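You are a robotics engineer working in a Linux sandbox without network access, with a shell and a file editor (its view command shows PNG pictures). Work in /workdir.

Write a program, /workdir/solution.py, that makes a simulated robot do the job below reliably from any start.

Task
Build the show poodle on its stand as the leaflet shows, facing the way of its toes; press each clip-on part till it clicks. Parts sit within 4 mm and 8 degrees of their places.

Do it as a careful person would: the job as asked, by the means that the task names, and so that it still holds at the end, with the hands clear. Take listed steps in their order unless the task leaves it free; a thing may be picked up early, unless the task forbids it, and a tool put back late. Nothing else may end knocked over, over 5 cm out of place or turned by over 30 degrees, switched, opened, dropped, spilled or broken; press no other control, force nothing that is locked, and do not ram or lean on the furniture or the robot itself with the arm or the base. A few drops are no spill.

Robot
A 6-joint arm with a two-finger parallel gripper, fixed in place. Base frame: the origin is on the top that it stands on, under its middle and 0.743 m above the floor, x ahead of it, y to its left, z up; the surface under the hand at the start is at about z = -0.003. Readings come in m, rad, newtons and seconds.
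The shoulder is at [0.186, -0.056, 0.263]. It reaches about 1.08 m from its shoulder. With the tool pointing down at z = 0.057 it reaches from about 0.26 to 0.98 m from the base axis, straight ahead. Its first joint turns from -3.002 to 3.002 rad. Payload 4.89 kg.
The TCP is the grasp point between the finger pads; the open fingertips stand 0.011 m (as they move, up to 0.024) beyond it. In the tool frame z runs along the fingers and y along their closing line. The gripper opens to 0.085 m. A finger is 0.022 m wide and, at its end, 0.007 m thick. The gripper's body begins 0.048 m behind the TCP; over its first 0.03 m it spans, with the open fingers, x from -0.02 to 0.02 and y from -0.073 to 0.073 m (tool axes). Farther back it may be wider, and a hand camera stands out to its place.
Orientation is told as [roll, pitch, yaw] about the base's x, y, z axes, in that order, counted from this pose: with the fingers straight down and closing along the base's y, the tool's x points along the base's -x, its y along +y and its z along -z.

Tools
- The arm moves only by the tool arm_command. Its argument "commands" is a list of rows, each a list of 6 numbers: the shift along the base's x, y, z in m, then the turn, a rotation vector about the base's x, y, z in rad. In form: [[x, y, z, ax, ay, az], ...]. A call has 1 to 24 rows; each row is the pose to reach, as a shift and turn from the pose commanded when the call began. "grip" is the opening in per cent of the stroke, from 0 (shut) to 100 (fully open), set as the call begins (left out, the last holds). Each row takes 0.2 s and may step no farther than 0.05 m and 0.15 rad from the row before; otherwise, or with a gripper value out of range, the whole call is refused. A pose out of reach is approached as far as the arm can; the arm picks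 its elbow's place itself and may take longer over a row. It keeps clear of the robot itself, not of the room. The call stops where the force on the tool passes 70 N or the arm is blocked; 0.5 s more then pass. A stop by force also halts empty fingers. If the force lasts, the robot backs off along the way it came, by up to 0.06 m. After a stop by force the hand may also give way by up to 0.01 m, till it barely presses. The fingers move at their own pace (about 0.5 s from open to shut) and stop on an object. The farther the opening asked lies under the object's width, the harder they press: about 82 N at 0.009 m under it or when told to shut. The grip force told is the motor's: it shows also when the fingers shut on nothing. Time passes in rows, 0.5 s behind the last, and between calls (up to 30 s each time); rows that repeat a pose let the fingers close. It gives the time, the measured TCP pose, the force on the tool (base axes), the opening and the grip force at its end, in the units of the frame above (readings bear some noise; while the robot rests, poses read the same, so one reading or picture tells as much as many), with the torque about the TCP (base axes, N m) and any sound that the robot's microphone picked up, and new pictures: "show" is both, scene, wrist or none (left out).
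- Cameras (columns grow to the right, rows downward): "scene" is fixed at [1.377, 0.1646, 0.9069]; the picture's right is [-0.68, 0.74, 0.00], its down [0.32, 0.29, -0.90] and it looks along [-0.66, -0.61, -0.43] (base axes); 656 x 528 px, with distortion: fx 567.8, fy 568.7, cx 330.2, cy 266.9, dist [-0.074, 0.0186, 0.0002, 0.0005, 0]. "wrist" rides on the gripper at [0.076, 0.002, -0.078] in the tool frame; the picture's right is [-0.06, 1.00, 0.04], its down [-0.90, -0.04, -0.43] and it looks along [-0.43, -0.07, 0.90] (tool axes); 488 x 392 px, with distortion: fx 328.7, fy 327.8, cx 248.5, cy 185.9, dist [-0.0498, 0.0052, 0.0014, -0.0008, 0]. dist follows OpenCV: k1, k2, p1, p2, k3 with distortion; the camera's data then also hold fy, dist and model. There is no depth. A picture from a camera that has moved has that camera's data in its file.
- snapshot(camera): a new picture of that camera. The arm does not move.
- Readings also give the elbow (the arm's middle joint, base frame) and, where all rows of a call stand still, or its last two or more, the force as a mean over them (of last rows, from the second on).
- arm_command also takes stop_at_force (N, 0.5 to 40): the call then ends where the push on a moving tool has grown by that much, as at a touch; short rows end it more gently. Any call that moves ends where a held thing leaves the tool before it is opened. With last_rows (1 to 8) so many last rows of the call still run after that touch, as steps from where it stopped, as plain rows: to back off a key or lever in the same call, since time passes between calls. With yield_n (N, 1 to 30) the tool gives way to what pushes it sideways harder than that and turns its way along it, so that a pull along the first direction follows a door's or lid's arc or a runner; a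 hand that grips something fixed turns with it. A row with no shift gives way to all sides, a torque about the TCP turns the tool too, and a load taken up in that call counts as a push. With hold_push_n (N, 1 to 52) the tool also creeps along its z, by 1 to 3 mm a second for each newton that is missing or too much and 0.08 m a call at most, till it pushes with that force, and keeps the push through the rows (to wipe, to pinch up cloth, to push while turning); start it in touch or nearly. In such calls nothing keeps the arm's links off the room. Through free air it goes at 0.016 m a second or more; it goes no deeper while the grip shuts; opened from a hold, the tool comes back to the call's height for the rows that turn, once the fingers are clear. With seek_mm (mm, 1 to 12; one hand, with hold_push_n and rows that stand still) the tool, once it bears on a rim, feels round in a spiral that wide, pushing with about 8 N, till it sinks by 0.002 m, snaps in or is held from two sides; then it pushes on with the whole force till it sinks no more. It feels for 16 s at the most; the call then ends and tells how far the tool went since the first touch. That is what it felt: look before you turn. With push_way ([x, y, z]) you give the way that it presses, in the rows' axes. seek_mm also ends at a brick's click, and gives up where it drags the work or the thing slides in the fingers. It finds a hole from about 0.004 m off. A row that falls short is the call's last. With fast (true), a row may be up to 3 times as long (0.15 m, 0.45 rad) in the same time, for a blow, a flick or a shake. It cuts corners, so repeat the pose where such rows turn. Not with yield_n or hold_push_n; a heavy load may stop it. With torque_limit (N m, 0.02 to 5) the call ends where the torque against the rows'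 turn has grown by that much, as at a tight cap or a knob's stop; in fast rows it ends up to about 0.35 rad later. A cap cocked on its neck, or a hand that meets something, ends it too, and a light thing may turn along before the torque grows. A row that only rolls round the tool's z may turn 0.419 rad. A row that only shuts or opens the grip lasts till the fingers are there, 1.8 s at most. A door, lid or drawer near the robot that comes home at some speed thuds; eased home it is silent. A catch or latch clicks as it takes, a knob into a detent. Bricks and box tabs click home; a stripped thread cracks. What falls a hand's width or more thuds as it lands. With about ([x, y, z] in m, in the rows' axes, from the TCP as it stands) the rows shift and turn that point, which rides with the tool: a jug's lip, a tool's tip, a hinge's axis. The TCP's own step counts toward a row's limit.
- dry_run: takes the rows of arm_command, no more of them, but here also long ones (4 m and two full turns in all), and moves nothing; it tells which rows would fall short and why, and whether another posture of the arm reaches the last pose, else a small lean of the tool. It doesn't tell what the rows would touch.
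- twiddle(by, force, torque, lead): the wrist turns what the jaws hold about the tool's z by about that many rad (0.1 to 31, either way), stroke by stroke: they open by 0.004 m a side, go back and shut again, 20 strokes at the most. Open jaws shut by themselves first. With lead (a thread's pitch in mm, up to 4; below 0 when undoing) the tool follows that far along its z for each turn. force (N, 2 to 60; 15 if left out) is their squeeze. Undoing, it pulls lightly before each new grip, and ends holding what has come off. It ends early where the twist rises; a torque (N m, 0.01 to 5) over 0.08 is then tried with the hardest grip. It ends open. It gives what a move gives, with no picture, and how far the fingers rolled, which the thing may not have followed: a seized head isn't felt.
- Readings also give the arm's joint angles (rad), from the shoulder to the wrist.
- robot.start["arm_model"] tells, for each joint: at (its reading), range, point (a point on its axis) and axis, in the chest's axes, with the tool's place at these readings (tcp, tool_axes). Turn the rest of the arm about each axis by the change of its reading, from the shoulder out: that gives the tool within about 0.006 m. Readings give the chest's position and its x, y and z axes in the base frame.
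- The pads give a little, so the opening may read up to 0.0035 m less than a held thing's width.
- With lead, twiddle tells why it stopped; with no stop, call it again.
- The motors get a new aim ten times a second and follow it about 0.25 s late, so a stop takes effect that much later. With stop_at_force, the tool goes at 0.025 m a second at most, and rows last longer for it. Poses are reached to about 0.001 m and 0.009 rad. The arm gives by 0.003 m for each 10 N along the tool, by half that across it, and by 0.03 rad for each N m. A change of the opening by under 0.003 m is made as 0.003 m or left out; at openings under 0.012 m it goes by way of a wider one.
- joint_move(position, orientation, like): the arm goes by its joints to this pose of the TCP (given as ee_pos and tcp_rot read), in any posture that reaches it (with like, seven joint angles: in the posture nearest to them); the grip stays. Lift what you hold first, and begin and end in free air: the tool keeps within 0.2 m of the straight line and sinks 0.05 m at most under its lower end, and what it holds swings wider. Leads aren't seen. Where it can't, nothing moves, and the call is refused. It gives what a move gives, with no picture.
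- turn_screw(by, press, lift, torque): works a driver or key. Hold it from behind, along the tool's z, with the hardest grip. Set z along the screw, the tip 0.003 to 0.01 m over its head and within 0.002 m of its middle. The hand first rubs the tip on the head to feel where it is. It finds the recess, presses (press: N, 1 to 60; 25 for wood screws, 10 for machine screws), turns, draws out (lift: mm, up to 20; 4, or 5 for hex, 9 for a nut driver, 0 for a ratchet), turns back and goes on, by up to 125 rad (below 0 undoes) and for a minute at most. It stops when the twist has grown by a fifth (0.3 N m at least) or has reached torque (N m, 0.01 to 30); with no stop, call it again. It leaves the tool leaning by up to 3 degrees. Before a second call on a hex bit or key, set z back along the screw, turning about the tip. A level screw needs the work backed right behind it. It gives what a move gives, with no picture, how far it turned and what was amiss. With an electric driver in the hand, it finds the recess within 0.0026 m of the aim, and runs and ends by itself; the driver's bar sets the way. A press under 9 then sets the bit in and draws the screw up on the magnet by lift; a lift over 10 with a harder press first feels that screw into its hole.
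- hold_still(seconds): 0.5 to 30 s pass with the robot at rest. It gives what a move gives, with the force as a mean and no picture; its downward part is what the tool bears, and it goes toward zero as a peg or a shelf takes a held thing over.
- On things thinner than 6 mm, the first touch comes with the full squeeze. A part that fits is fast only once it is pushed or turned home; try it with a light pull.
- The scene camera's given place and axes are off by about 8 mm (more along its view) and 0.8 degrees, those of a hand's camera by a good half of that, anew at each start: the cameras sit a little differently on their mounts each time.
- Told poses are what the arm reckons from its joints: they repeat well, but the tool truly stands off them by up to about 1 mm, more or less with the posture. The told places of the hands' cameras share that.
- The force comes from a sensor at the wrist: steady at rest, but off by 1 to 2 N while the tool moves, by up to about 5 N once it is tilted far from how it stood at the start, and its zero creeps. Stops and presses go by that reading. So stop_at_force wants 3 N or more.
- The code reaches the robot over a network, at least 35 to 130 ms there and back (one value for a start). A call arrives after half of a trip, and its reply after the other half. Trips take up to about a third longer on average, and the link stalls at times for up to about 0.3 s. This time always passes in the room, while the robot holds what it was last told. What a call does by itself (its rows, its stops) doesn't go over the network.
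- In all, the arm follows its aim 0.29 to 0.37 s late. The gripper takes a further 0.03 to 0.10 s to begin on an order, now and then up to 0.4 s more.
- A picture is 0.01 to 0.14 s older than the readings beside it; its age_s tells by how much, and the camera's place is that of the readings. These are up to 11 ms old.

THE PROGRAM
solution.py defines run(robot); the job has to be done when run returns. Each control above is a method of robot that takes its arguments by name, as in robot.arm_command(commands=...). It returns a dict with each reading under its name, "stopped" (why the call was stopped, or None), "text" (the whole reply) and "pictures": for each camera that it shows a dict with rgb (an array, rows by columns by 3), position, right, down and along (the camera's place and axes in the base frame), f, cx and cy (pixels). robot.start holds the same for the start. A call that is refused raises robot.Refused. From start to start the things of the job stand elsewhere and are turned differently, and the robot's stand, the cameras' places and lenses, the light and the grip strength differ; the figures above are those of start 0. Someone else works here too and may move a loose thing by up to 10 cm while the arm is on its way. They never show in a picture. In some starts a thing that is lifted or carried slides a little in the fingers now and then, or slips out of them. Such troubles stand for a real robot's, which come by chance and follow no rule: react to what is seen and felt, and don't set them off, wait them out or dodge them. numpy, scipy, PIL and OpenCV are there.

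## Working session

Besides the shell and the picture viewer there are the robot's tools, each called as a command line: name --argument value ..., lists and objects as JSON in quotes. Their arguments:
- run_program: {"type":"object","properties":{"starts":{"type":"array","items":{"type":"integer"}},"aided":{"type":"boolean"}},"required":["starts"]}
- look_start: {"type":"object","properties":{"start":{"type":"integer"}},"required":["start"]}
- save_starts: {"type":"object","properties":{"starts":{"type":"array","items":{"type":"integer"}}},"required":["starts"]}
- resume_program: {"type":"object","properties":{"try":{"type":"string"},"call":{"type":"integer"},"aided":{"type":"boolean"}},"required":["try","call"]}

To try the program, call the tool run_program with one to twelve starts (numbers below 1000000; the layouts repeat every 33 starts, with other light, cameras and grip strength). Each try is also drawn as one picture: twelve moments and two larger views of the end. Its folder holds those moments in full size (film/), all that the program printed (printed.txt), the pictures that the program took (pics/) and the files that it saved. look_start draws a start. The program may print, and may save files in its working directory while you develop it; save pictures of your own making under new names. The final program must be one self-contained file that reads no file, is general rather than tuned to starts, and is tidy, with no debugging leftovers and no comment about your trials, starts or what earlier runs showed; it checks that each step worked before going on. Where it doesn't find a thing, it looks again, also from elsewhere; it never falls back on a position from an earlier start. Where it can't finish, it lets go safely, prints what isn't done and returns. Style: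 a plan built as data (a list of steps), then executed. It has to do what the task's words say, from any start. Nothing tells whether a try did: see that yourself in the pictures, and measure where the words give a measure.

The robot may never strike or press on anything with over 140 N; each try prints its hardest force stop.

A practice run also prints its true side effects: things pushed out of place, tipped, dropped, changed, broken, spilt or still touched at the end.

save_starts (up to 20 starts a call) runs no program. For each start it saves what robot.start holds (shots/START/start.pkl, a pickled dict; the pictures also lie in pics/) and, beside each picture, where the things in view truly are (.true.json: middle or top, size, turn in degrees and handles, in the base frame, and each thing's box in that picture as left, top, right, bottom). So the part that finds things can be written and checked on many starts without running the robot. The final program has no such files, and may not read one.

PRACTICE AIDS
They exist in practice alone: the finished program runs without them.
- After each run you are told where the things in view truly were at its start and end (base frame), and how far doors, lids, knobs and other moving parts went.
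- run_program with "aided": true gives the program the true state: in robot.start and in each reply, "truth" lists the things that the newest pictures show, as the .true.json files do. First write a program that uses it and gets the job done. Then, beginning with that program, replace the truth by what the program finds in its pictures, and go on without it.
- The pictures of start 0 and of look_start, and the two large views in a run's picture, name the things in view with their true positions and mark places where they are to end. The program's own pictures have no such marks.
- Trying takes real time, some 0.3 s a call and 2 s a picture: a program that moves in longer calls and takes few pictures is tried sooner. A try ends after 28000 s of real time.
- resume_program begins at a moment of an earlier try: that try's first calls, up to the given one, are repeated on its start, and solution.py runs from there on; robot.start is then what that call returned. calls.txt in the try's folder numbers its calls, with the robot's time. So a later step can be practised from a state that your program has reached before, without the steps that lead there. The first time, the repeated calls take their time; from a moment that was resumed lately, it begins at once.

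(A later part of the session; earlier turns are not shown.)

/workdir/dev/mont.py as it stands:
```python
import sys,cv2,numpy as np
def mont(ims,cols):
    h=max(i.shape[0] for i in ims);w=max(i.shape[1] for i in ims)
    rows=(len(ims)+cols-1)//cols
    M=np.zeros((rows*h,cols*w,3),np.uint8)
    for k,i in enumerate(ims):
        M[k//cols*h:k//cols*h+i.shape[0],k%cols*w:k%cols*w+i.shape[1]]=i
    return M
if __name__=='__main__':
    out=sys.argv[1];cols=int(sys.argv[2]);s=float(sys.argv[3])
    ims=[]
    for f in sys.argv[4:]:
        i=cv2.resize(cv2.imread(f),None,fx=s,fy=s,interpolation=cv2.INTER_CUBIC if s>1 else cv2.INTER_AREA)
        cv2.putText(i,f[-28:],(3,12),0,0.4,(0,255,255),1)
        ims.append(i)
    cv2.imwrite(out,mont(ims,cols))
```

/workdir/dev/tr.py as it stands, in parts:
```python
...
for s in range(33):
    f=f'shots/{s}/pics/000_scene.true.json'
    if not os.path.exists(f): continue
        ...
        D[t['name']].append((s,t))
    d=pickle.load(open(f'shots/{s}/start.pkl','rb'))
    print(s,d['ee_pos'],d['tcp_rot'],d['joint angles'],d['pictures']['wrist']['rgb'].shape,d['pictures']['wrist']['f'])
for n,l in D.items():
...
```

```bash
cd /workdir; cat > dev/geo.py <<'E'
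import numpy as np,cv2,pickle
def K(c): return np.array([[c['f'],0,c['cx']],[0,c.get('fy',c['f']),c['cy']],[0,0,1.]])
def Rc(c): return np.array([c['right'],c['down'],c['along']],float)
def ray(c,uv):
    p=cv2.undistortPoints(np.array(uv,float).reshape(-1,1,2),K(c),np.array(c['dist'],float)).reshape(-1,2)
    d=np.c_[p,np.ones(len(p))]@Rc(c)
    return d/np.linalg.norm(d,axis=1)[:,None]
def onz(c,uv,z):
    d=ray(c,uv);o=np.array(c['position'])
    return o+d*((z-o[2])/d[:,2])[:,None]
def proj(c,P):
    q=(np.array(P,float).reshape(-1,3)-c['position'])@Rc(c).T
    return cv2.projectPoints(q,np.zeros(3),np.zeros(3),K(c),np.array(c['dist'],float))[0].reshape(-1,2)
E
cat > /tmp/t.py <<'E'
import sys;sys.path.insert(0,'dev')
from geo import *
from mont import mont
import os,json
d=pickle.load(open('shots/0/start.pkl','rb'));c=d['pictures']['scene']
b=onz(c,[(408,288),(518,362)],0);print(b)
for z in (0.2,0.24,0.28):print(onz(c,[(447,217),(565,263)],z))
ims=[]
for s in range(33):
    if s==13: continue
    d=pickle.load(open(f'shots/{s}/start.pkl','rb'));c=d['pictures']['scene']
    st=json.load(open(f'shots/{s}/pics/000_scene.true.json'))['things'][0]['centre']
    a=np.arctan2(st[1],st[0])
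    u,v=np.meshgrid(np.arange(-0.72,0.72,.003),np.arange(0.05,1.05,.003))
    P=np.c_[(v*np.cos(a)-u*np.sin(a)).ravel(),(v*np.sin(a)+u*np.cos(a)).ravel(),0*u.ravel()]
    m=proj(c,P).reshape(u.shape+(2,)).astype(np.float32)
    i=cv2.remap(c['rgb'][...,::-1].copy(),m,None,cv2.INTER_LINEAR)
    cv2.putText(i,f'{s} a={np.degrees(a):.0f} r={np.hypot(*st[:2]):.2f}',(3,15),0,.5,(0,255,255));ims.append(i)
    w=d['pictures']['wrist']
    print(s,np.round(w['position']-d['ee_pos'],3),w['along'],c['position'],c['f'],c['model'],w['model'],w['dist'][:2])
cv2.imwrite('/tmp/a.png',mont(ims[:16],4));cv2.imwrite('/tmp/b.png',mont(ims[16:],4))
E
python3 /tmp/t.py
```

```text
[[-0.08425824 -0.81717151  0.        ]
 [ 0.07140361 -0.33112976  0.        ]]
[[-0.30546312 -0.81910325  0.2       ]
 [-0.21158119 -0.34852326  0.2       ]]
[[-0.2102608  -0.76344031  0.24      ]
 [-0.12169118 -0.31948814  0.24      ]]
[[-0.11505847 -0.70777738  0.28      ]
 [-0.03180117 -0.29045301  0.28      ]]
0 [-0.077  0.003  0.077] [ 0.4313 -0.0667 -0.8997] [1.377  0.1646 0.9069] 567.8 radial radial [-0.0498  0.0052]
1 [-0.083  0.002  0.082] [ 0.4592  0.0267 -0.8879] [1.7513 0.3593 1.251 ] 629.1 radial radial [ 0.0028 -0.0113]
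2 [-0.078 -0.002  0.078] [ 0.3854 -0.0178 -0.9226] [1.0317 0.4589 0.8332] 415.9 radial radial [-0.0372  0.0151]
3 [-0.08   0.002  0.078] [ 0.3689  0.0219 -0.9292] [1.5644 0.587  0.9991] 495.0 radial radial [-0.0498  0.0086]
4 [-0.077 -0.003  0.077] [ 0.4043 -0.0439 -0.9136] [1.6618 1.0233 1.1776] 642.4 radial radial [-0.0073 -0.0054]
5 [-0.081  0.001  0.081] [ 0.3879  0.0367 -0.921 ] [0.7902 1.6262 1.108 ] 680.9 radial radial [-0.0102 -0.0025]
6 [-0.086  0.005  0.079] [ 0.3987  0.0064 -0.9171] [1.763  0.5308 1.0074] 498.1 radial radial [-0.0038 -0.0103]
7 [-0.083 -0.003  0.076] [ 0.361  -0.0606 -0.9306] [2.0251 0.3    0.6676] 429.9 radial radial [-0.0305  0.0119]
8 [-0.079  0.005  0.078] [ 0.4484  0.0299 -0.8933] [ 1.747  -1.095   1.4879] 660.9 radial radial [-0.0336 -0.0074]
9 [-0.084  0.002  0.075] [ 0.3846  0.0464 -0.9219] [0.8826 0.8121 1.1728] 469.8 radial radial [-0.0394  0.0115]
10 [-0.081  0.006  0.078] [ 0.4672 -0.0616 -0.882 ] [1.8512 0.726  0.8951] 670.5 radial radial [-0.0291  0.0135]
11 [-0.077 -0.004  0.075] [ 0.4769  0.0324 -0.8783] [ 1.8734 -0.8271  1.4453] 680.9 radial radial [-0.0169  0.005 ]
12 [-0.076  0.     0.078] [ 0.4222 -0.0034 -0.9065] [1.0476 0.4564 0.6685] 655.5 radial radial [-0.0099  0.0075]
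14 [-0.083 -0.006  0.081] [ 0.3641 -0.0545 -0.9298] [1.6659 0.6325 0.7754] 687.7 radial radial [-0.0255 -0.0148]
15 [-0.078 -0.003  0.076] [ 0.3984  0.0389 -0.9164] [1.0372 0.1513 0.6737] 430.3 radial radial [-0.0485 -0.0007]
16 [-0.085  0.002  0.079] [ 0.4383 -0.0515 -0.8973] [0.948  1.1407 0.5758] 385.5 radial radial [-0.017   0.0199]
17 [-0.081  0.     0.081] [ 0.459  -0.0115 -0.8884] [ 1.6848 -1.0911  1.5242] 687.7 radial radial [-0.0226 -0.0029]
18 [-0.082 -0.004  0.082] [ 0.3831 -0.0383 -0.9229] [1.7939 1.0405 1.1851] 609.9 radial radial [-0.0408  0.0078]
19 [-0.084 -0.     0.077] [ 0.4663 -0.0366 -0.8839] [2.2747 0.6441 1.4885] 667.5 radial radial [-0.0726  0.02  ]
20 [-0.079 -0.002  0.081] [ 0.4883  0.0465 -0.8714] [2.4498 0.3475 1.3116] 703.8 radial radial [-0.069   0.0089]
21 [-0.08  -0.004  0.082] [ 0.4409 -0.057  -0.8958] [1.9931 0.1648 1.1462] 614.9 radial radial [-0.0397  0.0087]
22 [-0.085  0.002  0.08 ] [ 0.4585 -0.0041 -0.8886] [1.3148 0.2411 0.6941] 410.0 radial radial [-0.0001  0.0023]
23 [-0.083  0.001  0.075] [ 0.488   0.0265 -0.8724] [1.5224 0.7774 1.4   ] 576.3 radial radial [-0.0577  0.0137]
24 [-0.081  0.002  0.082] [ 0.4459 -0.0524 -0.8936] [0.9884 0.8405 0.7764] 446.0 radial radial [-0.0621  0.0139]
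25 [-0.083 -0.001  0.08 ] [ 0.4757  0.005  -0.8796] [2.0378 1.2209 1.5252] 694.6 radial radial [-0.0159 -0.0024]
26 [-0.085  0.007  0.079] [ 0.5014  0.0604 -0.8631] [0.9168 0.329  1.1229] 327.8 radial radial [-0.0301  0.0061]
27 [-0.081  0.001  0.076] [ 0.4734  0.0229 -0.8806] [1.2978 1.8736 1.3647] 540.5 radial radial [-0.0227  0.004 ]
28 [-0.084 -0.004  0.081] [ 0.4675  0.0364 -0.8832] [0.7943 0.8334 0.6737] 616.6 radial radial [-0.0672  0.017 ]
29 [-0.084 -0.003  0.08 ] [ 0.4362  0.038  -0.899 ] [-0.9484  1.5489  1.0955] 701.5 radial radial [-0.0201  0.0045]
30 [-0.083  0.001  0.079] [ 0.433  -0.0301 -0.9008] [1.3159 1.5159 1.4334] 589.2 radial radial [-0.0395  0.0227]
31 [-0.08  -0.006  0.08 ] [ 0.4989  0.0379 -0.8658] [1.4146 0.6952 1.373 ] 512.8 radial radial [-0.0501  0.0203]
32 [-0.084 -0.006  0.076] [ 0.3571 -0.0212 -0.9337] [1.9534 0.4503 1.0285] 644.0 radial radial [-0.0564  0.0029]
```

View /tmp/b.png

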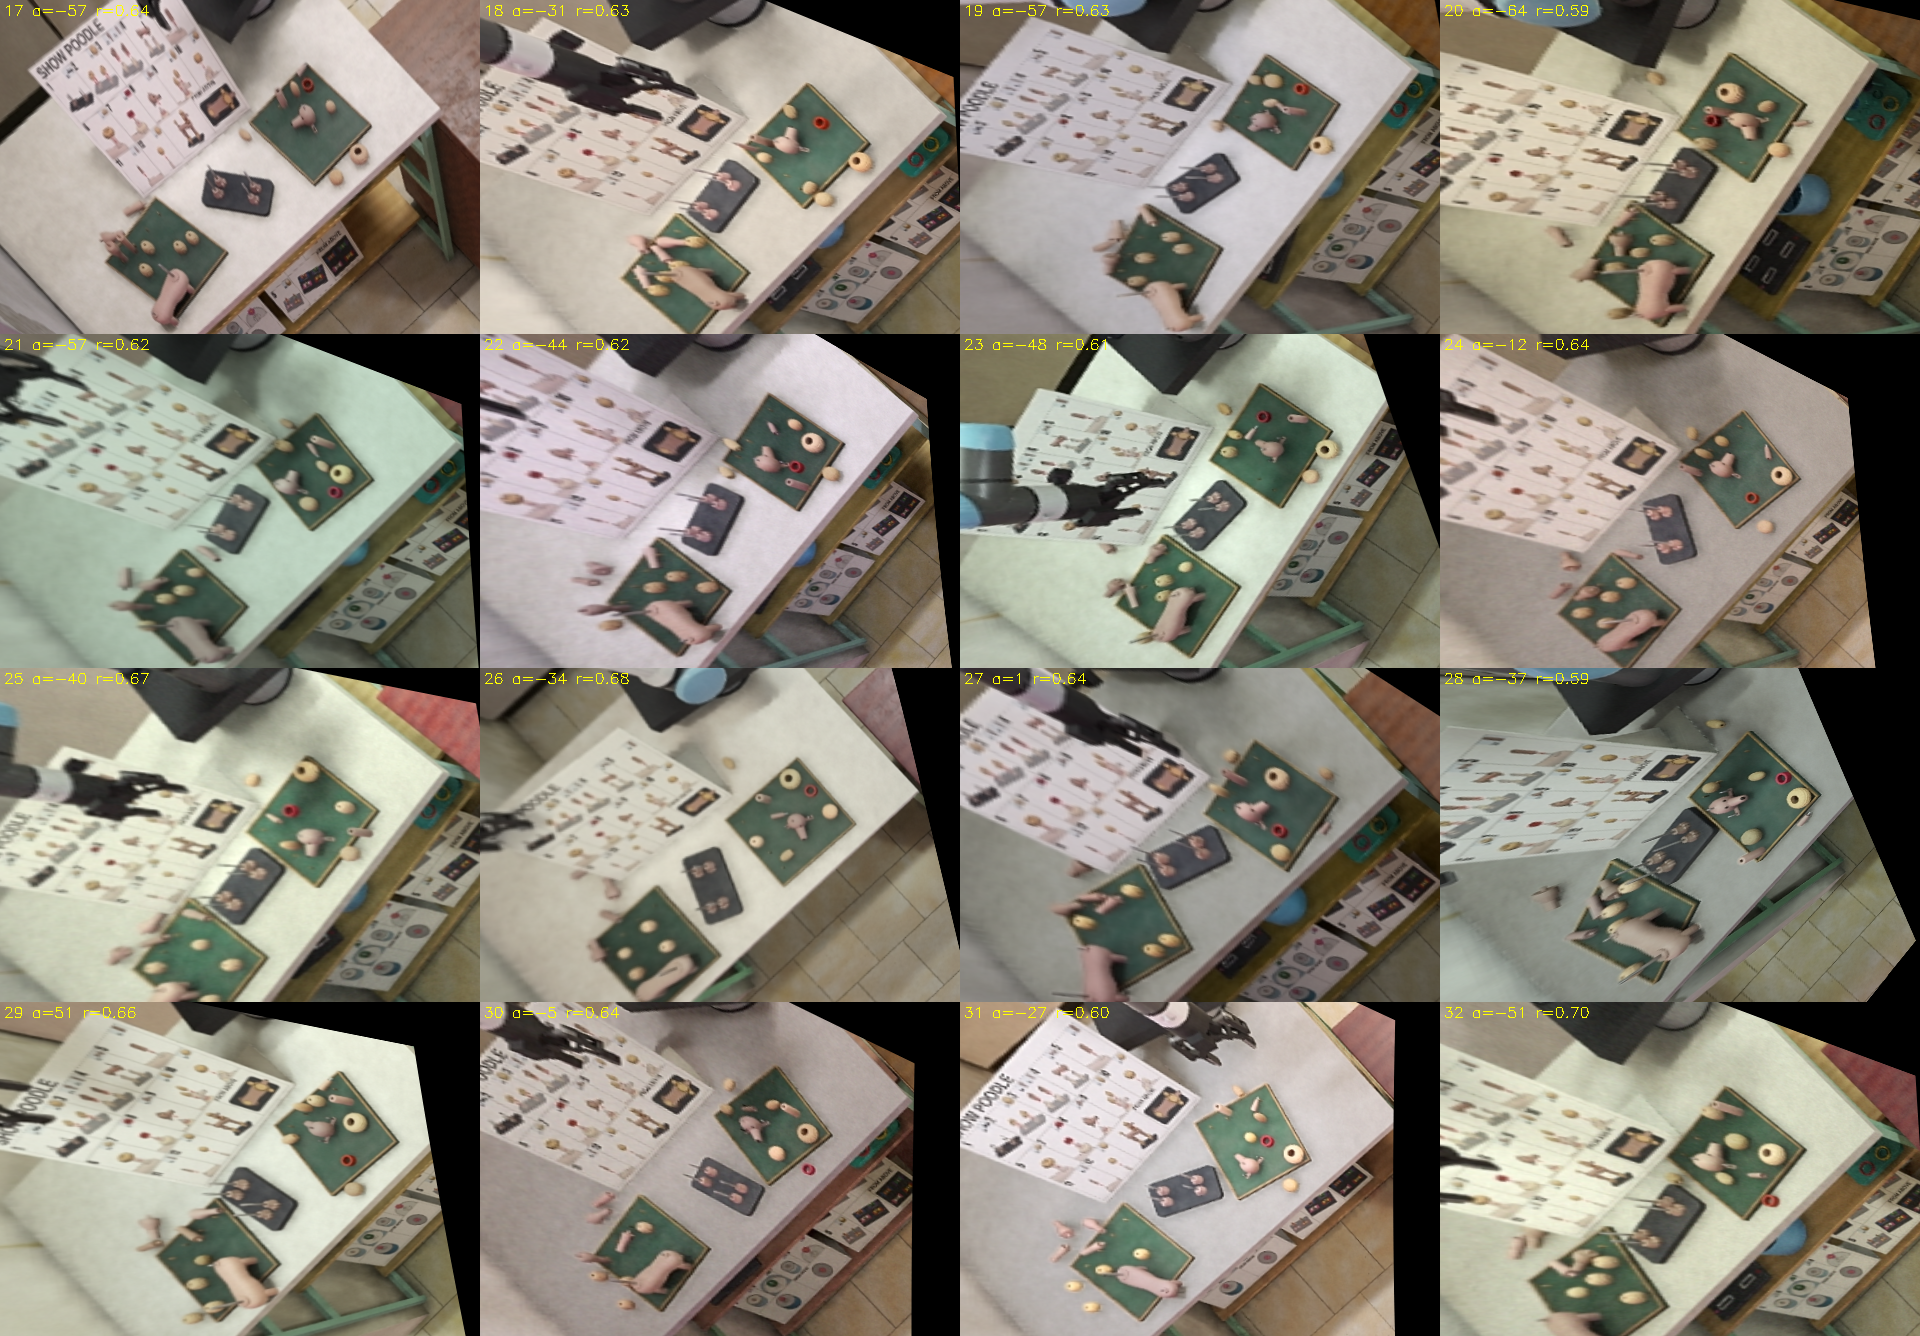

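```bash
cd /workdir; cat > dev/lib0.py <<'E'
import numpy as np, cv2, pickle, time, os
from scipy.spatial.transform import Rotation as Rot
R0=np.diag([-1.,1,-1])
def unit(v): v=np.array(v,float); return v/np.linalg.norm(v)
def rz(a): return Rot.from_rotvec([0,0,a]).as_matrix()
class Arm:
    def __init__(s,robot):
        s.r=robot; s.last=robot.start
        s.p=np.array(s.last['ee_pos']); s.R=s.mR()
        s.n=0
        w=s.last['pictures'].get('wrist') or robot.snapshot(camera='wrist')['pictures']['wrist']
        s.cp=s.R.T@(w['position']-s.p); s.cR=s.R.T@np.array([w['right'],w['down'],w['along']]).T
        s.log=[]
    def mR(s): return Rot.from_euler('xyz',s.last['tcp_rot']).as_matrix()@R0
    def rows(s,p,R,step=.045,ast=.14):
        d=np.array(p)-s.p; w=Rot.from_matrix(R@s.R.T).as_rotvec()
        n=int(max(1,np.ceil(max(np.linalg.norm(d)/step,np.linalg.norm(w)/ast))))
        return d,w,n
    def go(s,p,R=None,step=.045,**k):
        R=s.R if R is None else R
        while True:
            d,w,n=s.rows(p,R,step); m=min(n,24)
            s.last=s.r.arm_command(commands=[list(map(float,np.r_[d,w]*(i+1)/n)) for i in range(m)],**k)
            s.p=s.p+d*m/n; s.R=Rot.from_rotvec(w*m/n).as_matrix()@s.R
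            if s.last['stopped'] or np.linalg.norm(s.p-s.last['ee_pos'])>.01:
                print('STOP',s.last['text']); s.p=np.array(s.last['ee_pos']); s.R=s.mR(); return False
            if m==n: return True
    def snap(s,tag='',cam='wrist'):
        r=s.r.snapshot(camera=cam); s.log.append((tag,r)); return r
    def campose(s,pos,at,down):
        a=unit(np.array(at)-pos); r=unit(np.cross(down,a)); d=np.cross(a,r)
        R=np.array([r,d,a]).T@s.cR.T; R=Rot.from_matrix(R).as_matrix()
        return np.array(pos)-R@s.cp,R
    def save(s): pickle.dump(s.log,open('log.pkl','wb'))
E
cat dev/lib0.py - > solution.py <<'E'
def run(robot):
    print(os.getcwd(),os.cpu_count(),[m for m in dir(robot) if m[0]!='_'])
    a=Arm(robot)
    print(robot.start.keys()); print(robot.start.get('truth'))
    a.go(a.p+[0,0,.15]); print(a.last['text'])
    n=unit([.97,-.25,0]); t=np.array([-n[1],n[0],0])
    c=np.array([-.01,-.53,.15])
    a.go([.3,-.6,.4],rz(-1.5)@R0)
    a.go([.3,-.6,.4],rz(-3.)@R0)
    print(a.last['text'])
    for off,dz,dist in [(0,0,.36),(-.12,.05,.24),(.12,.05,.24),(.12,-.04,.24),(-.12,-.04,.24)]:
        at=c+t*off+[0,0,dz]-n*dz*.4
        p,R=a.campose(at+dist*unit(n+[0,0,.6]),at,[0,0,-1])
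        a.go(p,R); r=a.snap('leaf')
    print(r['text'],r.keys(),r.get('truth'))
    a.save()
E
```

```text
(no output)
```

run_program --starts '[0]' --aided true

```text
start 0: the program ran to its end; ended at 20 s after 13 calls; force stops 0; side effects: none; picture: runs/004_start0/film.png
truly, at the start (base frame, m): poodle stand middle [0.265, -0.501, 0.035], turned -64.0 degrees; ankle cuff middle [0.19, -0.93, 0.01], turned -118.0 degrees; ankle cuff middle [0.286, -0.845, 0.018], turned -71.0 degrees; ankle cuff middle [0.185, -0.82, 0.018], turned -35.0 degrees; ankle cuff middle [0.254, -0.68, 0.018], turned -95.0 degrees; poodle body middle [0.348, -0.786, 0.055], turned 0.0 degrees; poodle neck middle [0.395, -0.321, 0.024], turned -88.0 degrees; mane ring middle [0.439, -0.197, 0.015], turned -165.0 degrees; model collar middle [0.288, -0.176, 0.01], turned -2.0 degrees; foreleg middle [0.192, -0.648, 0.016], turned -112.0 degrees; foreleg middle [0.093, -0.749, 0.007], turned -102.0 degrees; hind leg middle [0.159, -0.793, 0.018], turned -61.0 degrees; hind leg middle [0.05, -0.856, 0.01], turned -46.0 degrees; poodle head middle [0.342, -0.24, 0.029], turned -20.0 degrees; poodle ear middle [0.171, -0.181, 0.008], turned -29.0 degrees; poodle ear middle [0.322, -0.319, 0.015], turned 55.0 degrees
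truly, at the end (base frame, m): poodle stand middle [0.265, -0.501, 0.035], turned -64.0 degrees; ankle cuff middle [0.286, -0.845, 0.018], turned -71.0 degrees; ankle cuff middle [0.185, -0.82, 0.018], turned -35.0 degrees; ankle cuff middle [0.254, -0.68, 0.018], turned -95.0 degrees; poodle body middle [0.348, -0.786, 0.055], turned 0.0 degrees; poodle neck middle [0.395, -0.321, 0.024], turned -88.0 degrees; mane ring middle [0.439, -0.197, 0.015], turned -165.0 degrees; model collar middle [0.288, -0.176, 0.01], turned -2.0 degrees; foreleg middle [0.192, -0.648, 0.016], turned -112.0 degrees; foreleg middle [0.093, -0.749, 0.007], turned -102.0 degrees; hind leg middle [0.159, -0.793, 0.018], turned -61.0 degrees; poodle head middle [0.342, -0.24, 0.029], turned -20.0 degrees; poodle ear middle [0.171, -0.181, 0.008], turned -29.0 degrees; poodle ear middle [0.322, -0.319, 0.015], turned 55.0 degrees; topknot middle [0.445, -0.265, 0.018], turned 99.0 degrees; poodle tail middle [0.366, -0.186, 0.011], turned 43.0 degrees
out the tool's z of: [1.396, -4.538]
chest position: [-0.0, 0.0, 0.263]
chest axes: [[1.0, 0.0, 0.0], [0.0, 1.0, 0.0], [0.0, 0.0, 1.0]]
taken dict_keys(['stopped', 'text', 'taken', 'truth', 'pictures']) [{'name': 'poodle stand', 'centre': [0.265, -0.501, 0.035], 'size': [0.196, 0.103, 0.075], 'yaw': -64.0, 'tilt': 0, 'foot_top_z': [-0.003, 0.072]}, {'name': 'ankle cuff', 'centre': [0.19, -0.93, 0.01], 'size': [0.03, 0.03, 0.026], 'yaw': -118.0, 'tilt': 0, 'foot_top_z': [-0.003, 0.024]}, {'name': 'ankle cuff', 'centre': [0.286, -0.845, 0.018], 'size': [0.03, 0.03, 0.026], 'yaw': -71.0, 'tilt': 0, 'foot_top_z': [0.005, 0.031]}, {'name': 'ankle cuff', 'centre': [0.185, -0.82, 0.018], 'size': [0.03, 0.03, 0.026], 'yaw': -35.0, 'tilt': 0, 'foot_top_z':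 [0.005, 0.031]}, {'name': 'ankle cuff', 'centre': [0.254, -0.68, 0.018], 'size': [0.03, 0.03, 0.026], 'yaw': -95.0, 'tilt': 0, 'foot_top_z': [0.005, 0.031]}, {'name': 'poodle body', 'centre': [0.348, -0.786, 0.055], 'size': [0.158, 0.054, 0.107], 'yaw': 0.0, 'tilt': 4, 'foot_top_z': [-0.004, 0.114]}, {'name': 'poodle neck', 'centre': [0.395, -0.321, 0.024], 'size': [0.021, 0.021, 0.039], 'yaw': -88.0, 'tilt': 0, 'foot_top_z': [0.005, 0.044]}, {'name': 'mane ring', 'centre': [0.439, -0.197, 0.015], 'size': [0.053, 0.053, 0.021], 'yaw': -165.0, 'tilt': 0, 'foot_top_z': [0.005, 0.025]}, {'name': 'model collar', 'centre': [0.288, -0.176, 0.01], 'size': [0.031, 0.031, 0.01], 'yaw': -2.0, 'tilt': 0, 'foot_top_z': [0.005, 0.015]}, {'name': 'foreleg', 'centre': [0.192, -0.648, 0.016], 'size': [0.021, 0.021, 0.069], 'yaw': -112.0, 'tilt': 92, 'foot_top_z': [0.004, 0.028]}, {'name': 'foreleg', 'centre': [0.093, -0.749, 0.007], 'size': [0.021, 0.021, 0.069], 'yaw': -102.0, 'tilt': 88, 'foot_top_z': [-0.005, 0.019]}, {'name': 'hind leg', 'centre': [0.159, -0.793, 0.018], 'size': [0.031, 0.031, 0.069], 'yaw': -61.0, 'tilt': 82, 'foot_top_z': [-0.009, 0.044]}, {'name': 'hind leg', 'centre': [0.05, -0.856, 0.01], 'size': [0.031, 0.031, 0.069], 'yaw': -46.0, 'tilt': 82, 'foot_top_z': [-0.013, 0.033]}, {'name': 'poodle head', 'centre': [0.342, -0.24, 0.029], 'size': [0.073, 0.076, 0.048], 'yaw': -20.0, 'tilt': 0, 'foot_top_z': [0.005, 0.052]}, {'name': 'poodle ear', 'centre': [0.171, -0.181, 0.008], 'size': [0.022, 0.022, 0.035], 'yaw': -29.0, 'tilt': 85, 'foot_top_z': [-0.004, 0.021]}, {'name': 'poodle ear', 'centre': [0.322, -0.319, 0.015], 'size': [0.022, 0.022, 0.035], 'yaw': 55.0, 'tilt': 99, 'foot_top_z': [-0.001, 0.031]}]
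```

```bash
cd /workdir; ls runs/004_start0 runs/004_start0/*/; cut -c1-400 runs/004_start0/printed.txt; cut -c1-200 runs/004_start0/calls.txt; python3 dev/mont.py /tmp/a.png 2 2 $(ls runs/004_start0/pics/*wrist.png | tail -4)
```

```text
runs/004_start0:
calls.txt
film
film.png
log.pkl
pics
printed.txt
solution.py

runs/004_start0/film/:
00_0s.png
01_0s.png
02_7s.png
03_7s.png
04_7s.png
05_12s.png
06_12s.png
07_18s.png
08_18s.png
09_18s.png
10_20s.png
11_20s.png

runs/004_start0/pics/:
000_scene.json
000_scene.png
000_wrist.json
000_wrist.png
006_wrist.json
006_wrist.png
009_wrist.json
009_wrist.png
011_wrist.json
011_wrist.png
014_wrist.json
014_wrist.png
016_wrist.json
016_wrist.png
/workdir/runs/004_start0 2 ['Refused', 'start']
dict_keys(['stopped', 'text', 't', 'ee_pos', 'tcp_rot', 'contact_force', 'torque', 'finger_gap', 'grasp_force', 'joint angles', 'elbow', 'chest position', 'chest axes', 'truth', 'pictures', 'arm_model'])
[{'name': 'poodle stand', 'centre': [0.265, -0.501, 0.035], 'size': [0.196, 0.103, 0.075], 'yaw': -64.0, 'tilt': 0, 'foot_top_z': [-0.003, 0.072]}, {'name': 'ankle cuff', 'centre': [0.19, -0.93, 0.01], 'size': [0.03, 0.03, 0.026], 'yaw': -118.0, 'tilt': 0, 'foot_top_z': [-0.003, 0.024]}, {'name': 'ankle cuff', 'centre': [0.286, -0.845, 0.018], 'size': [0.03, 0.03, 0.026], 'yaw': -71.0, 'tilt': 0, 
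t: 1.5
ee_pos: [-0.1316, -0.7646, 0.4003]
tcp_rot: [-0.002, 0.0, 0.0]
contact_force: [0.1, 0.8, 0.1]
torque: [-0.11, 0.02, -0.01]
finger_gap: 0.0853
grasp_force: 0.0
joint angles: [-1.988, 0.752, 0.0, 0.641, 1.395, 1.571, -1.988]
elbow: [-0.0512, -0.269, 0.5731]
joints allow a turn about the tool's z of: [5.061, -1.047]
chest position: [-0.0, 0.0, 0.263]
chest axes: [[1.0, 0.0, 0.0], [0.0, 1.0, 0.0], [0.0, 0.0, 1.0]]
t: 7.4
ee_pos: [0.3005, -0.5998, 0.3997]
tcp_rot: [-0.002, -0.002, -3.0]
contact_force: [-0.3, 0.3, -0.2]
torque: [-0.05, -0.05, -0.01]
finger_gap: 0.0853
grasp_force: 0.1
joint angles: [-1.398, 0.339, 0.0, 1.288, 1.627, 1.573, 1.602]
elbow: [0.091, -0.1379, 0.6641]
joints allow a turn about the tool's z of: [1.396, -4.538]
chest position: [-0.0, 0.0, 0.263]
chest axes: [[1.0, 0.0, 0.0], [0.0, 1.0, 0.0], [0.0, 0.0, 1.0]]
taken dict_keys(['stopped', 'text', 'taken', 'truth', 'pictures']) [{'name': 'poodle stand', 'centre': [0.265, -0.501, 0.035], 'size': [0.196, 0.103, 0.075], 'yaw': -64.0, 'tilt': 0, 'foot_top_z': [-0.003, 0.072]}, {'name': 'ankle cuff', 'centre': [0.19, -0.93, 0.01], 'size': [0.03, 0.03, 0.026], 'yaw': -118.0, 'tilt': 0, 'foot_top_z': [-0.003, 0.024]}, {'name': 'ankle cuff', 'centre': [0.286, -0.
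1 1.5 s arm_command
2 4.5 s arm_command
3 7.4 s arm_command
4 12.4 s arm_command
5 12.5 s snapshot
6 14.2 s arm_command
7 14.2 s snapshot
8 16.2 s arm_command
9 16.3 s snapshot
10 17.6 s arm_command
11 17.7 s snapshot
12 19.7 s arm_command
13 19.8 s snapshot
```

View /tmp/a.png

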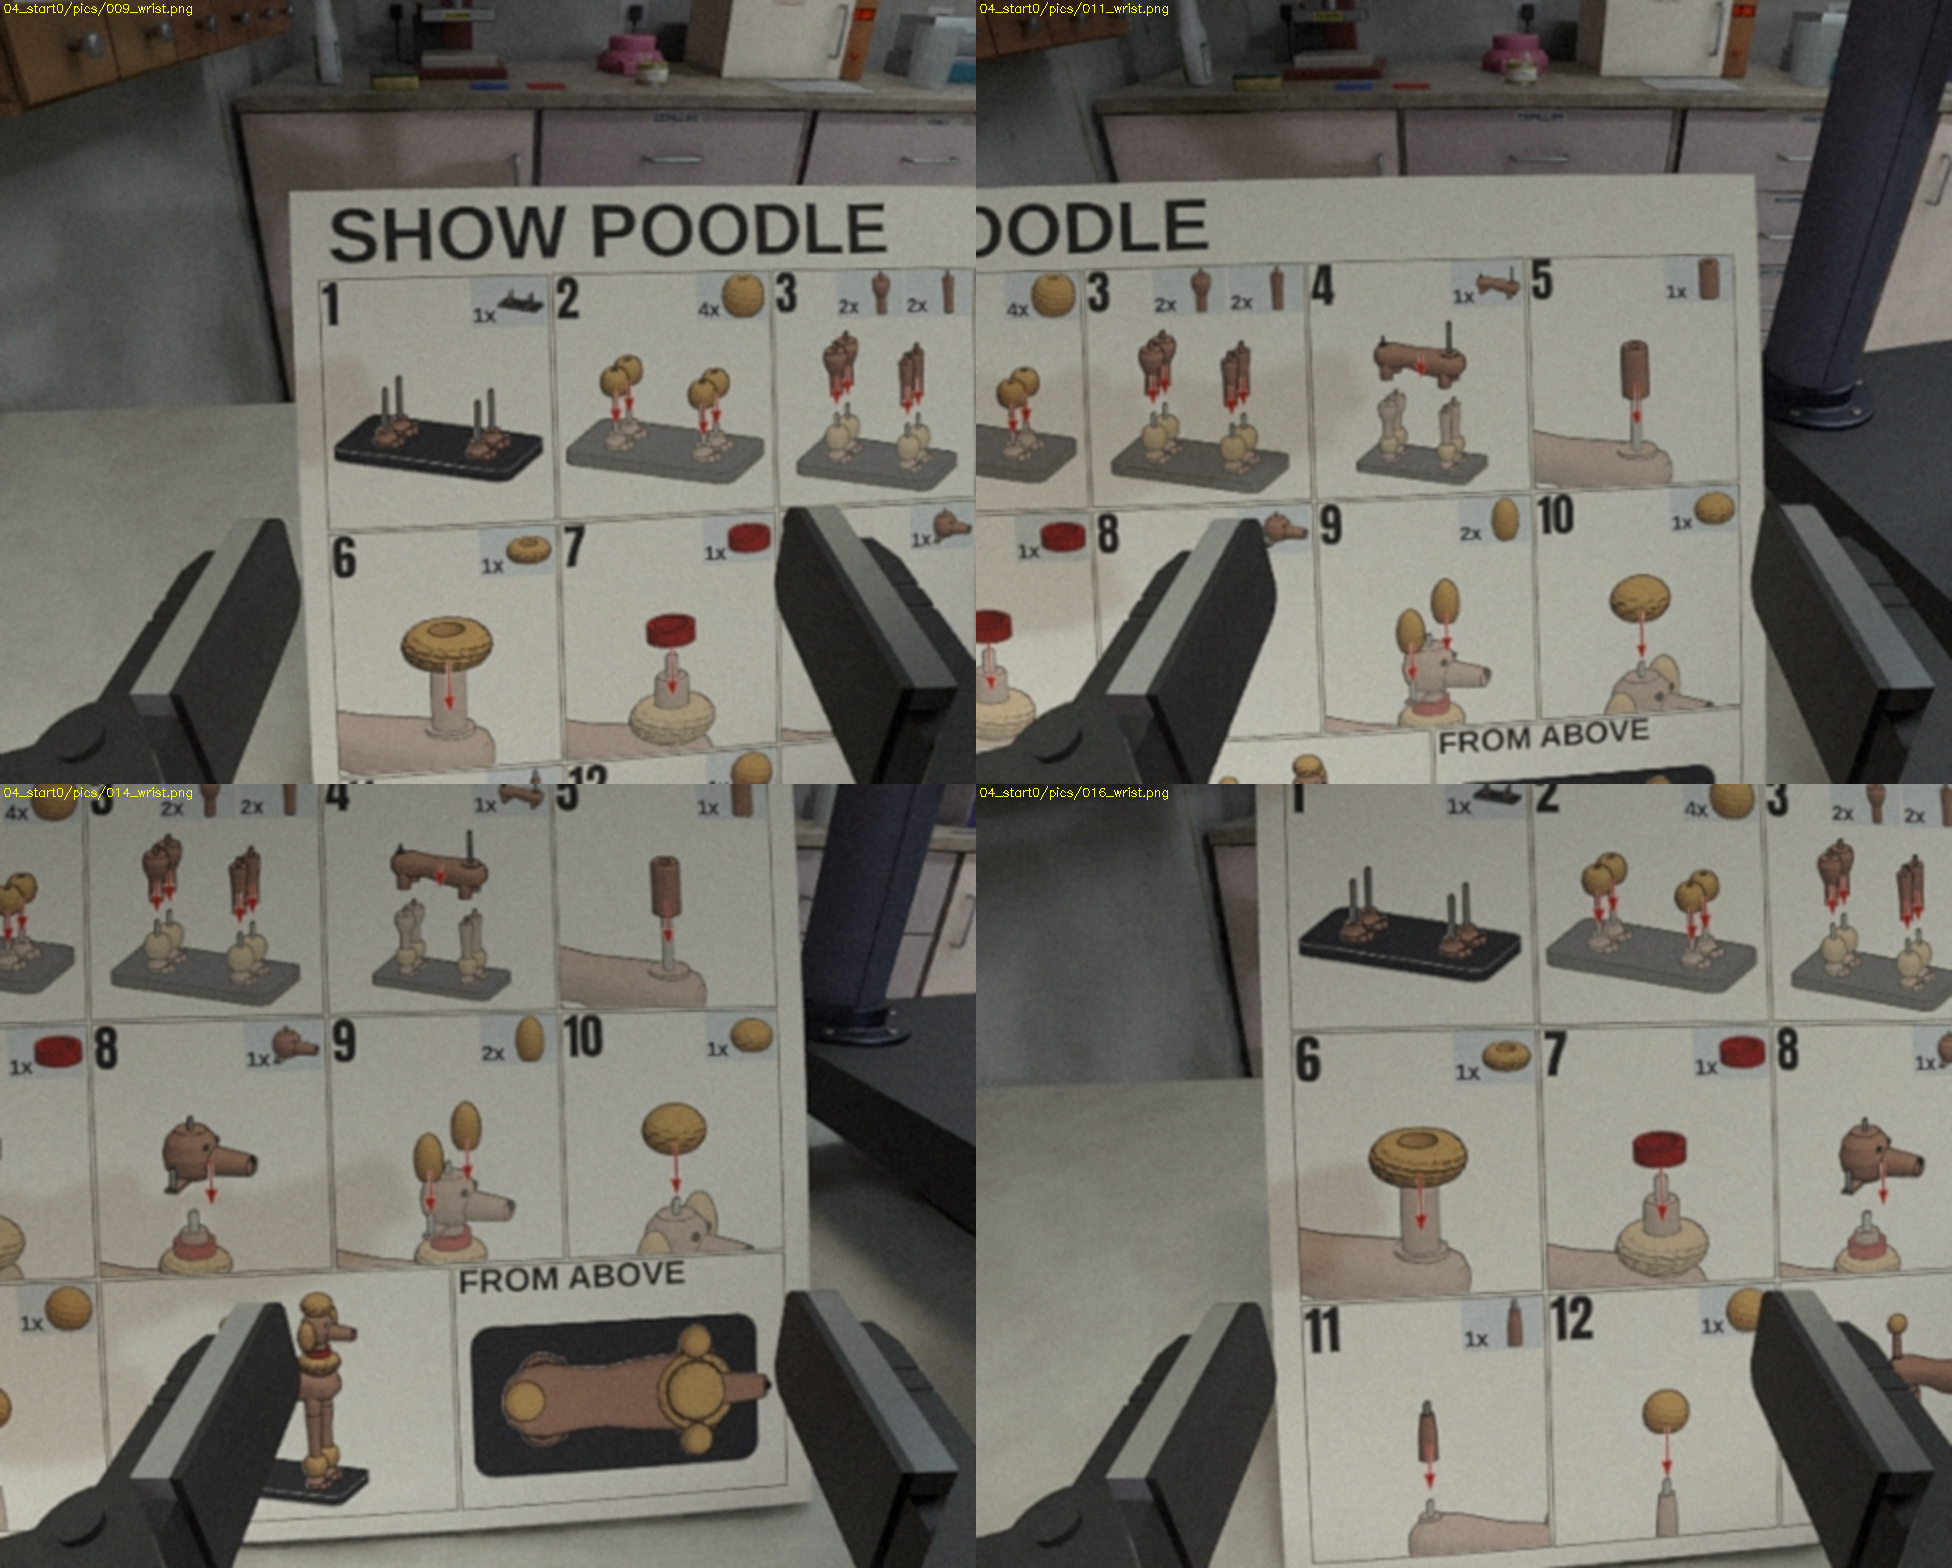

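```bash
cd /workdir; cat dev/lib0.py - > solution.py <<'E'
def run(robot):
    a=Arm(robot)
    a.go(a.p+[0,0,.15])
    a.go([.3,-.6,.4],rz(-1.5)@R0)
    T=[(t['name'],np.array(t['centre'])) for t in robot.start['truth']]
    T+=[('topknot',np.array([0.445, -0.265, 0.018])),('tail',np.array([0.366, -0.186, 0.011]))]
    T=[T[i] for i in (0,4,9,11,5,6,15,13,16,7,17,8,14)]
    for n,c in T:
        big=n in('poodle stand','poodle body')
        for az,tilt in [(-1.5,.15),(-1.7,.95),(-3.2,.95)]:
            h=np.array([np.cos(az),np.sin(az),0])
            dist=.22 if big else .16
            al=h*np.sin(tilt)-np.array([0,0,np.cos(tilt)])
            if n in('ankle cuff','hind leg') : dist=.19
            p,R=a.campose(c-al*dist,c,h)
            if np.linalg.norm(p[:2]-a.p[:2])>.05 and c[1]<-.4:
                a.go([*a.p[:2],.2]); a.go([*p[:2],.2],R)
            a.go(p,R); a.go(p,R); r=a.snap(n)
    a.go(a.p+[0,0,.1])
    a.save()
E
```

```text
(no output)
```

run_program --starts '[0]' --aided true

```text
start 0: the program ran to its end; ended at 187 s after 148 calls; force stops 0; side effects: none; picture: runs/005_start0/film.png
truly, at the start (base frame, m): poodle stand middle [0.265, -0.501, 0.035], turned -64.0 degrees; ankle cuff middle [0.19, -0.93, 0.01], turned -118.0 degrees; ankle cuff middle [0.286, -0.845, 0.018], turned -71.0 degrees; ankle cuff middle [0.185, -0.82, 0.018], turned -35.0 degrees; ankle cuff middle [0.254, -0.68, 0.018], turned -95.0 degrees; poodle body middle [0.348, -0.786, 0.055], turned 0.0 degrees; poodle neck middle [0.395, -0.321, 0.024], turned -88.0 degrees; mane ring middle [0.439, -0.197, 0.015], turned -165.0 degrees; model collar middle [0.288, -0.176, 0.01], turned -2.0 degrees; foreleg middle [0.192, -0.648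, 0.016], turned -112.0 degrees; foreleg middle [0.093, -0.749, 0.007], turned -102.0 degrees; hind leg middle [0.159, -0.793, 0.018], turned -61.0 degrees; hind leg middle [0.05, -0.856, 0.01], turned -46.0 degrees; poodle head middle [0.342, -0.24, 0.029], turned -20.0 degrees; poodle ear middle [0.171, -0.181, 0.008], turned -29.0 degrees; poodle ear middle [0.322, -0.319, 0.015], turned 55.0 degrees
truly, at the end (base frame, m): poodle stand middle [0.265, -0.501, 0.035], turned -64.0 degrees; ankle cuff middle [0.19, -0.93, 0.01], turned -118.0 degrees; ankle cuff middle [0.286, -0.845, 0.018], turned -71.0 degrees; ankle cuff middle [0.185, -0.82, 0.018], turned -35.0 degrees; ankle cuff middle [0.254, -0.68, 0.018], turned -95.0 degrees; poodle body middle [0.348, -0.786, 0.055], turned 0.0 degrees; poodle neck middle [0.395, -0.321, 0.024], turned -88.0 degrees; mane ring middle [0.439, -0.197, 0.015], turned -165.0 degrees; model collar middle [0.288, -0.176, 0.01], turned -2.0 degrees; foreleg middle [0.192, -0.648, 0.016], turned -112.0 degrees; foreleg middle [0.093, -0.749, 0.007], turned -102.0 degrees; hind leg middle [0.159, -0.793, 0.018], turned -61.0 degrees; hind leg middle [0.05, -0.856, 0.01], turned -46.0 degrees; poodle head middle [0.342, -0.24, 0.029], turned -20.0 degrees; poodle ear middle [0.171, -0.181, 0.008], turned -29.0 degrees; poodle ear middle [0.322, -0.319, 0.015], turned 55.0 degrees
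ached as far as the arm can: row 1 (row 1: the arm would meet the robot's body; short by 0.008 m and 0.105 rad)
joints allow a turn about the tool's z of: [2.443, 0.0]
chest position: [-0.0, 0.0, 0.263]
chest axes: [[1.0, 0.0, 0.0], [0.0, 1.0, 0.0], [0.0, 0.0, 1.0]]
STOP t: 181.9
ee_pos: [0.2103, -0.2011, 0.0706]
tcp_rot: [-0.075, 0.135, -1.85]
contact_force: [-0.1, 0.0, -0.5]
torque: [0.02, -0.01, 0.0]
finger_gap: 0.0853
grasp_force: 0.0
joint angles: [-1.47, 0.012, 0.0, 2.742, 2.602, 1.59, 0.377]
elbow: [0.067, -0.0039, 0.6882]
out of reach, approached as far as the arm can: row 1 (row 1: the arm would meet the robot's body; short by 0.01 m and 0.122 rad)
joints allow a turn about the tool's z of: [2.443, 0.0]
chest position: [-0.0, 0.0, 0.263]
chest axes: [[1.0, 0.0, 0.0], [0.0, 1.0, 0.0], [0.0, 0.0, 1.0]]
STOP t: 182.9
ee_pos: [0.2103, -0.2011, 0.0706]
tcp_rot: [-0.075, 0.135, -1.85]
contact_force: [-0.1, 0.5, -0.3]
torque: [-0.06, -0.02, -0.01]
finger_gap: 0.0853
grasp_force: 0.0
joint angles: [-1.47, 0.012, 0.0, 2.742, 2.602, 1.59, 0.377]
elbow: [0.067, -0.0039, 0.6882]
out of reach, approached as far as the arm can: row 1 (row 1: the arm would meet the robot's body; short by 0.011 m and 0.14 rad)
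joints allow a turn about the tool's z of: [2.443, 0.0]
chest position: [-0.0, 0.0, 0.263]
chest axes: [[1.0, 0.0, 0.0], [0.0, 1.0, 0.0], [0.0, 0.0, 1.0]]
STOP t: 184.5
ee_pos: [0.2056, -0.1969, 0.0707]
tcp_rot: [-0.134, -0.065, -2.211]
contact_force: [-0.2, -0.2, -0.1]
torque: [0.03, -0.04, -0.01]
finger_gap: 0.0853
grasp_force: 0.0
joint angles: [-1.36, 0.031, 0.0, 2.789, 2.761, 1.707, 0.86]
elbow: [0.0701, -0.0121, 0.6879]
out of reach, approached as far as the arm can: row 4 (row 4: the arm would meet the robot's body; short by 0.002 m and 0.14 rad)
joints allow a turn about the tool's z of: [0.0, -0.175]
chest position: [-0.0, 0.0, 0.263]
chest axes: [[1.0, 0.0, 0.0], [0.0, 1.0, 0.0], [0.0, 0.0, 1.0]]
STOP t: 185.5
ee_pos: [0.2057, -0.197, 0.0707]
tcp_rot: [-0.133, -0.065, -2.211]
contact_force: [-0.2, -0.4, -0.3]
torque: [0.06, -0.03, -0.01]
finger_gap: 0.0853
grasp_force: 0.1
joint angles: [-1.36, 0.031, 0.0, 2.789, 2.761, 1.707, 0.86]
elbow: [0.0701, -0.0121, 0.6879]
out of reach, approached as far as the arm can: row 1 (row 1: the arm would meet the robot's body; short by 0.002 m and 0.122 rad)
joints allow a turn about the tool's z of: [0.0, -0.175]
chest position: [-0.0, 0.0, 0.263]
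chest axes: [[1.0, 0.0, 0.0], [0.0, 1.0, 0.0], [0.0, 0.0, 1.0]]
```

```bash
cd /workdir; cat > /tmp/t.py <<'E'
import sys;sys.path.insert(0,'dev')
from geo import *
from mont import mont
L=pickle.load(open('runs/005_start0/log.pkl','rb'))
big=[];sm=[]
for k,(n,r) in enumerate(L):
    i=r['pictures']['wrist']['rgb'][...,::-1]
    i=(255*(i/255.)**.7).astype(np.uint8)
    if n in('poodle stand','poodle body'): big.append(cv2.resize(i,None,fx=1.33,fy=1.33,interpolation=cv2.INTER_CUBIC))
    else:
        j=cv2.resize(i[186-80:186+80,248-80:248+80],None,fx=2,fy=2,interpolation=cv2.INTER_CUBIC);cv2.putText(j,f'{k} {n}',(3,12),0,.4,(0,255,255));sm.append(j)
cv2.imwrite('/tmp/a.png',mont(big,3));cv2.imwrite('/tmp/b.png',mont(sm[:30],6))
E
python3 /tmp/t.py
```

```text
(no output)
```

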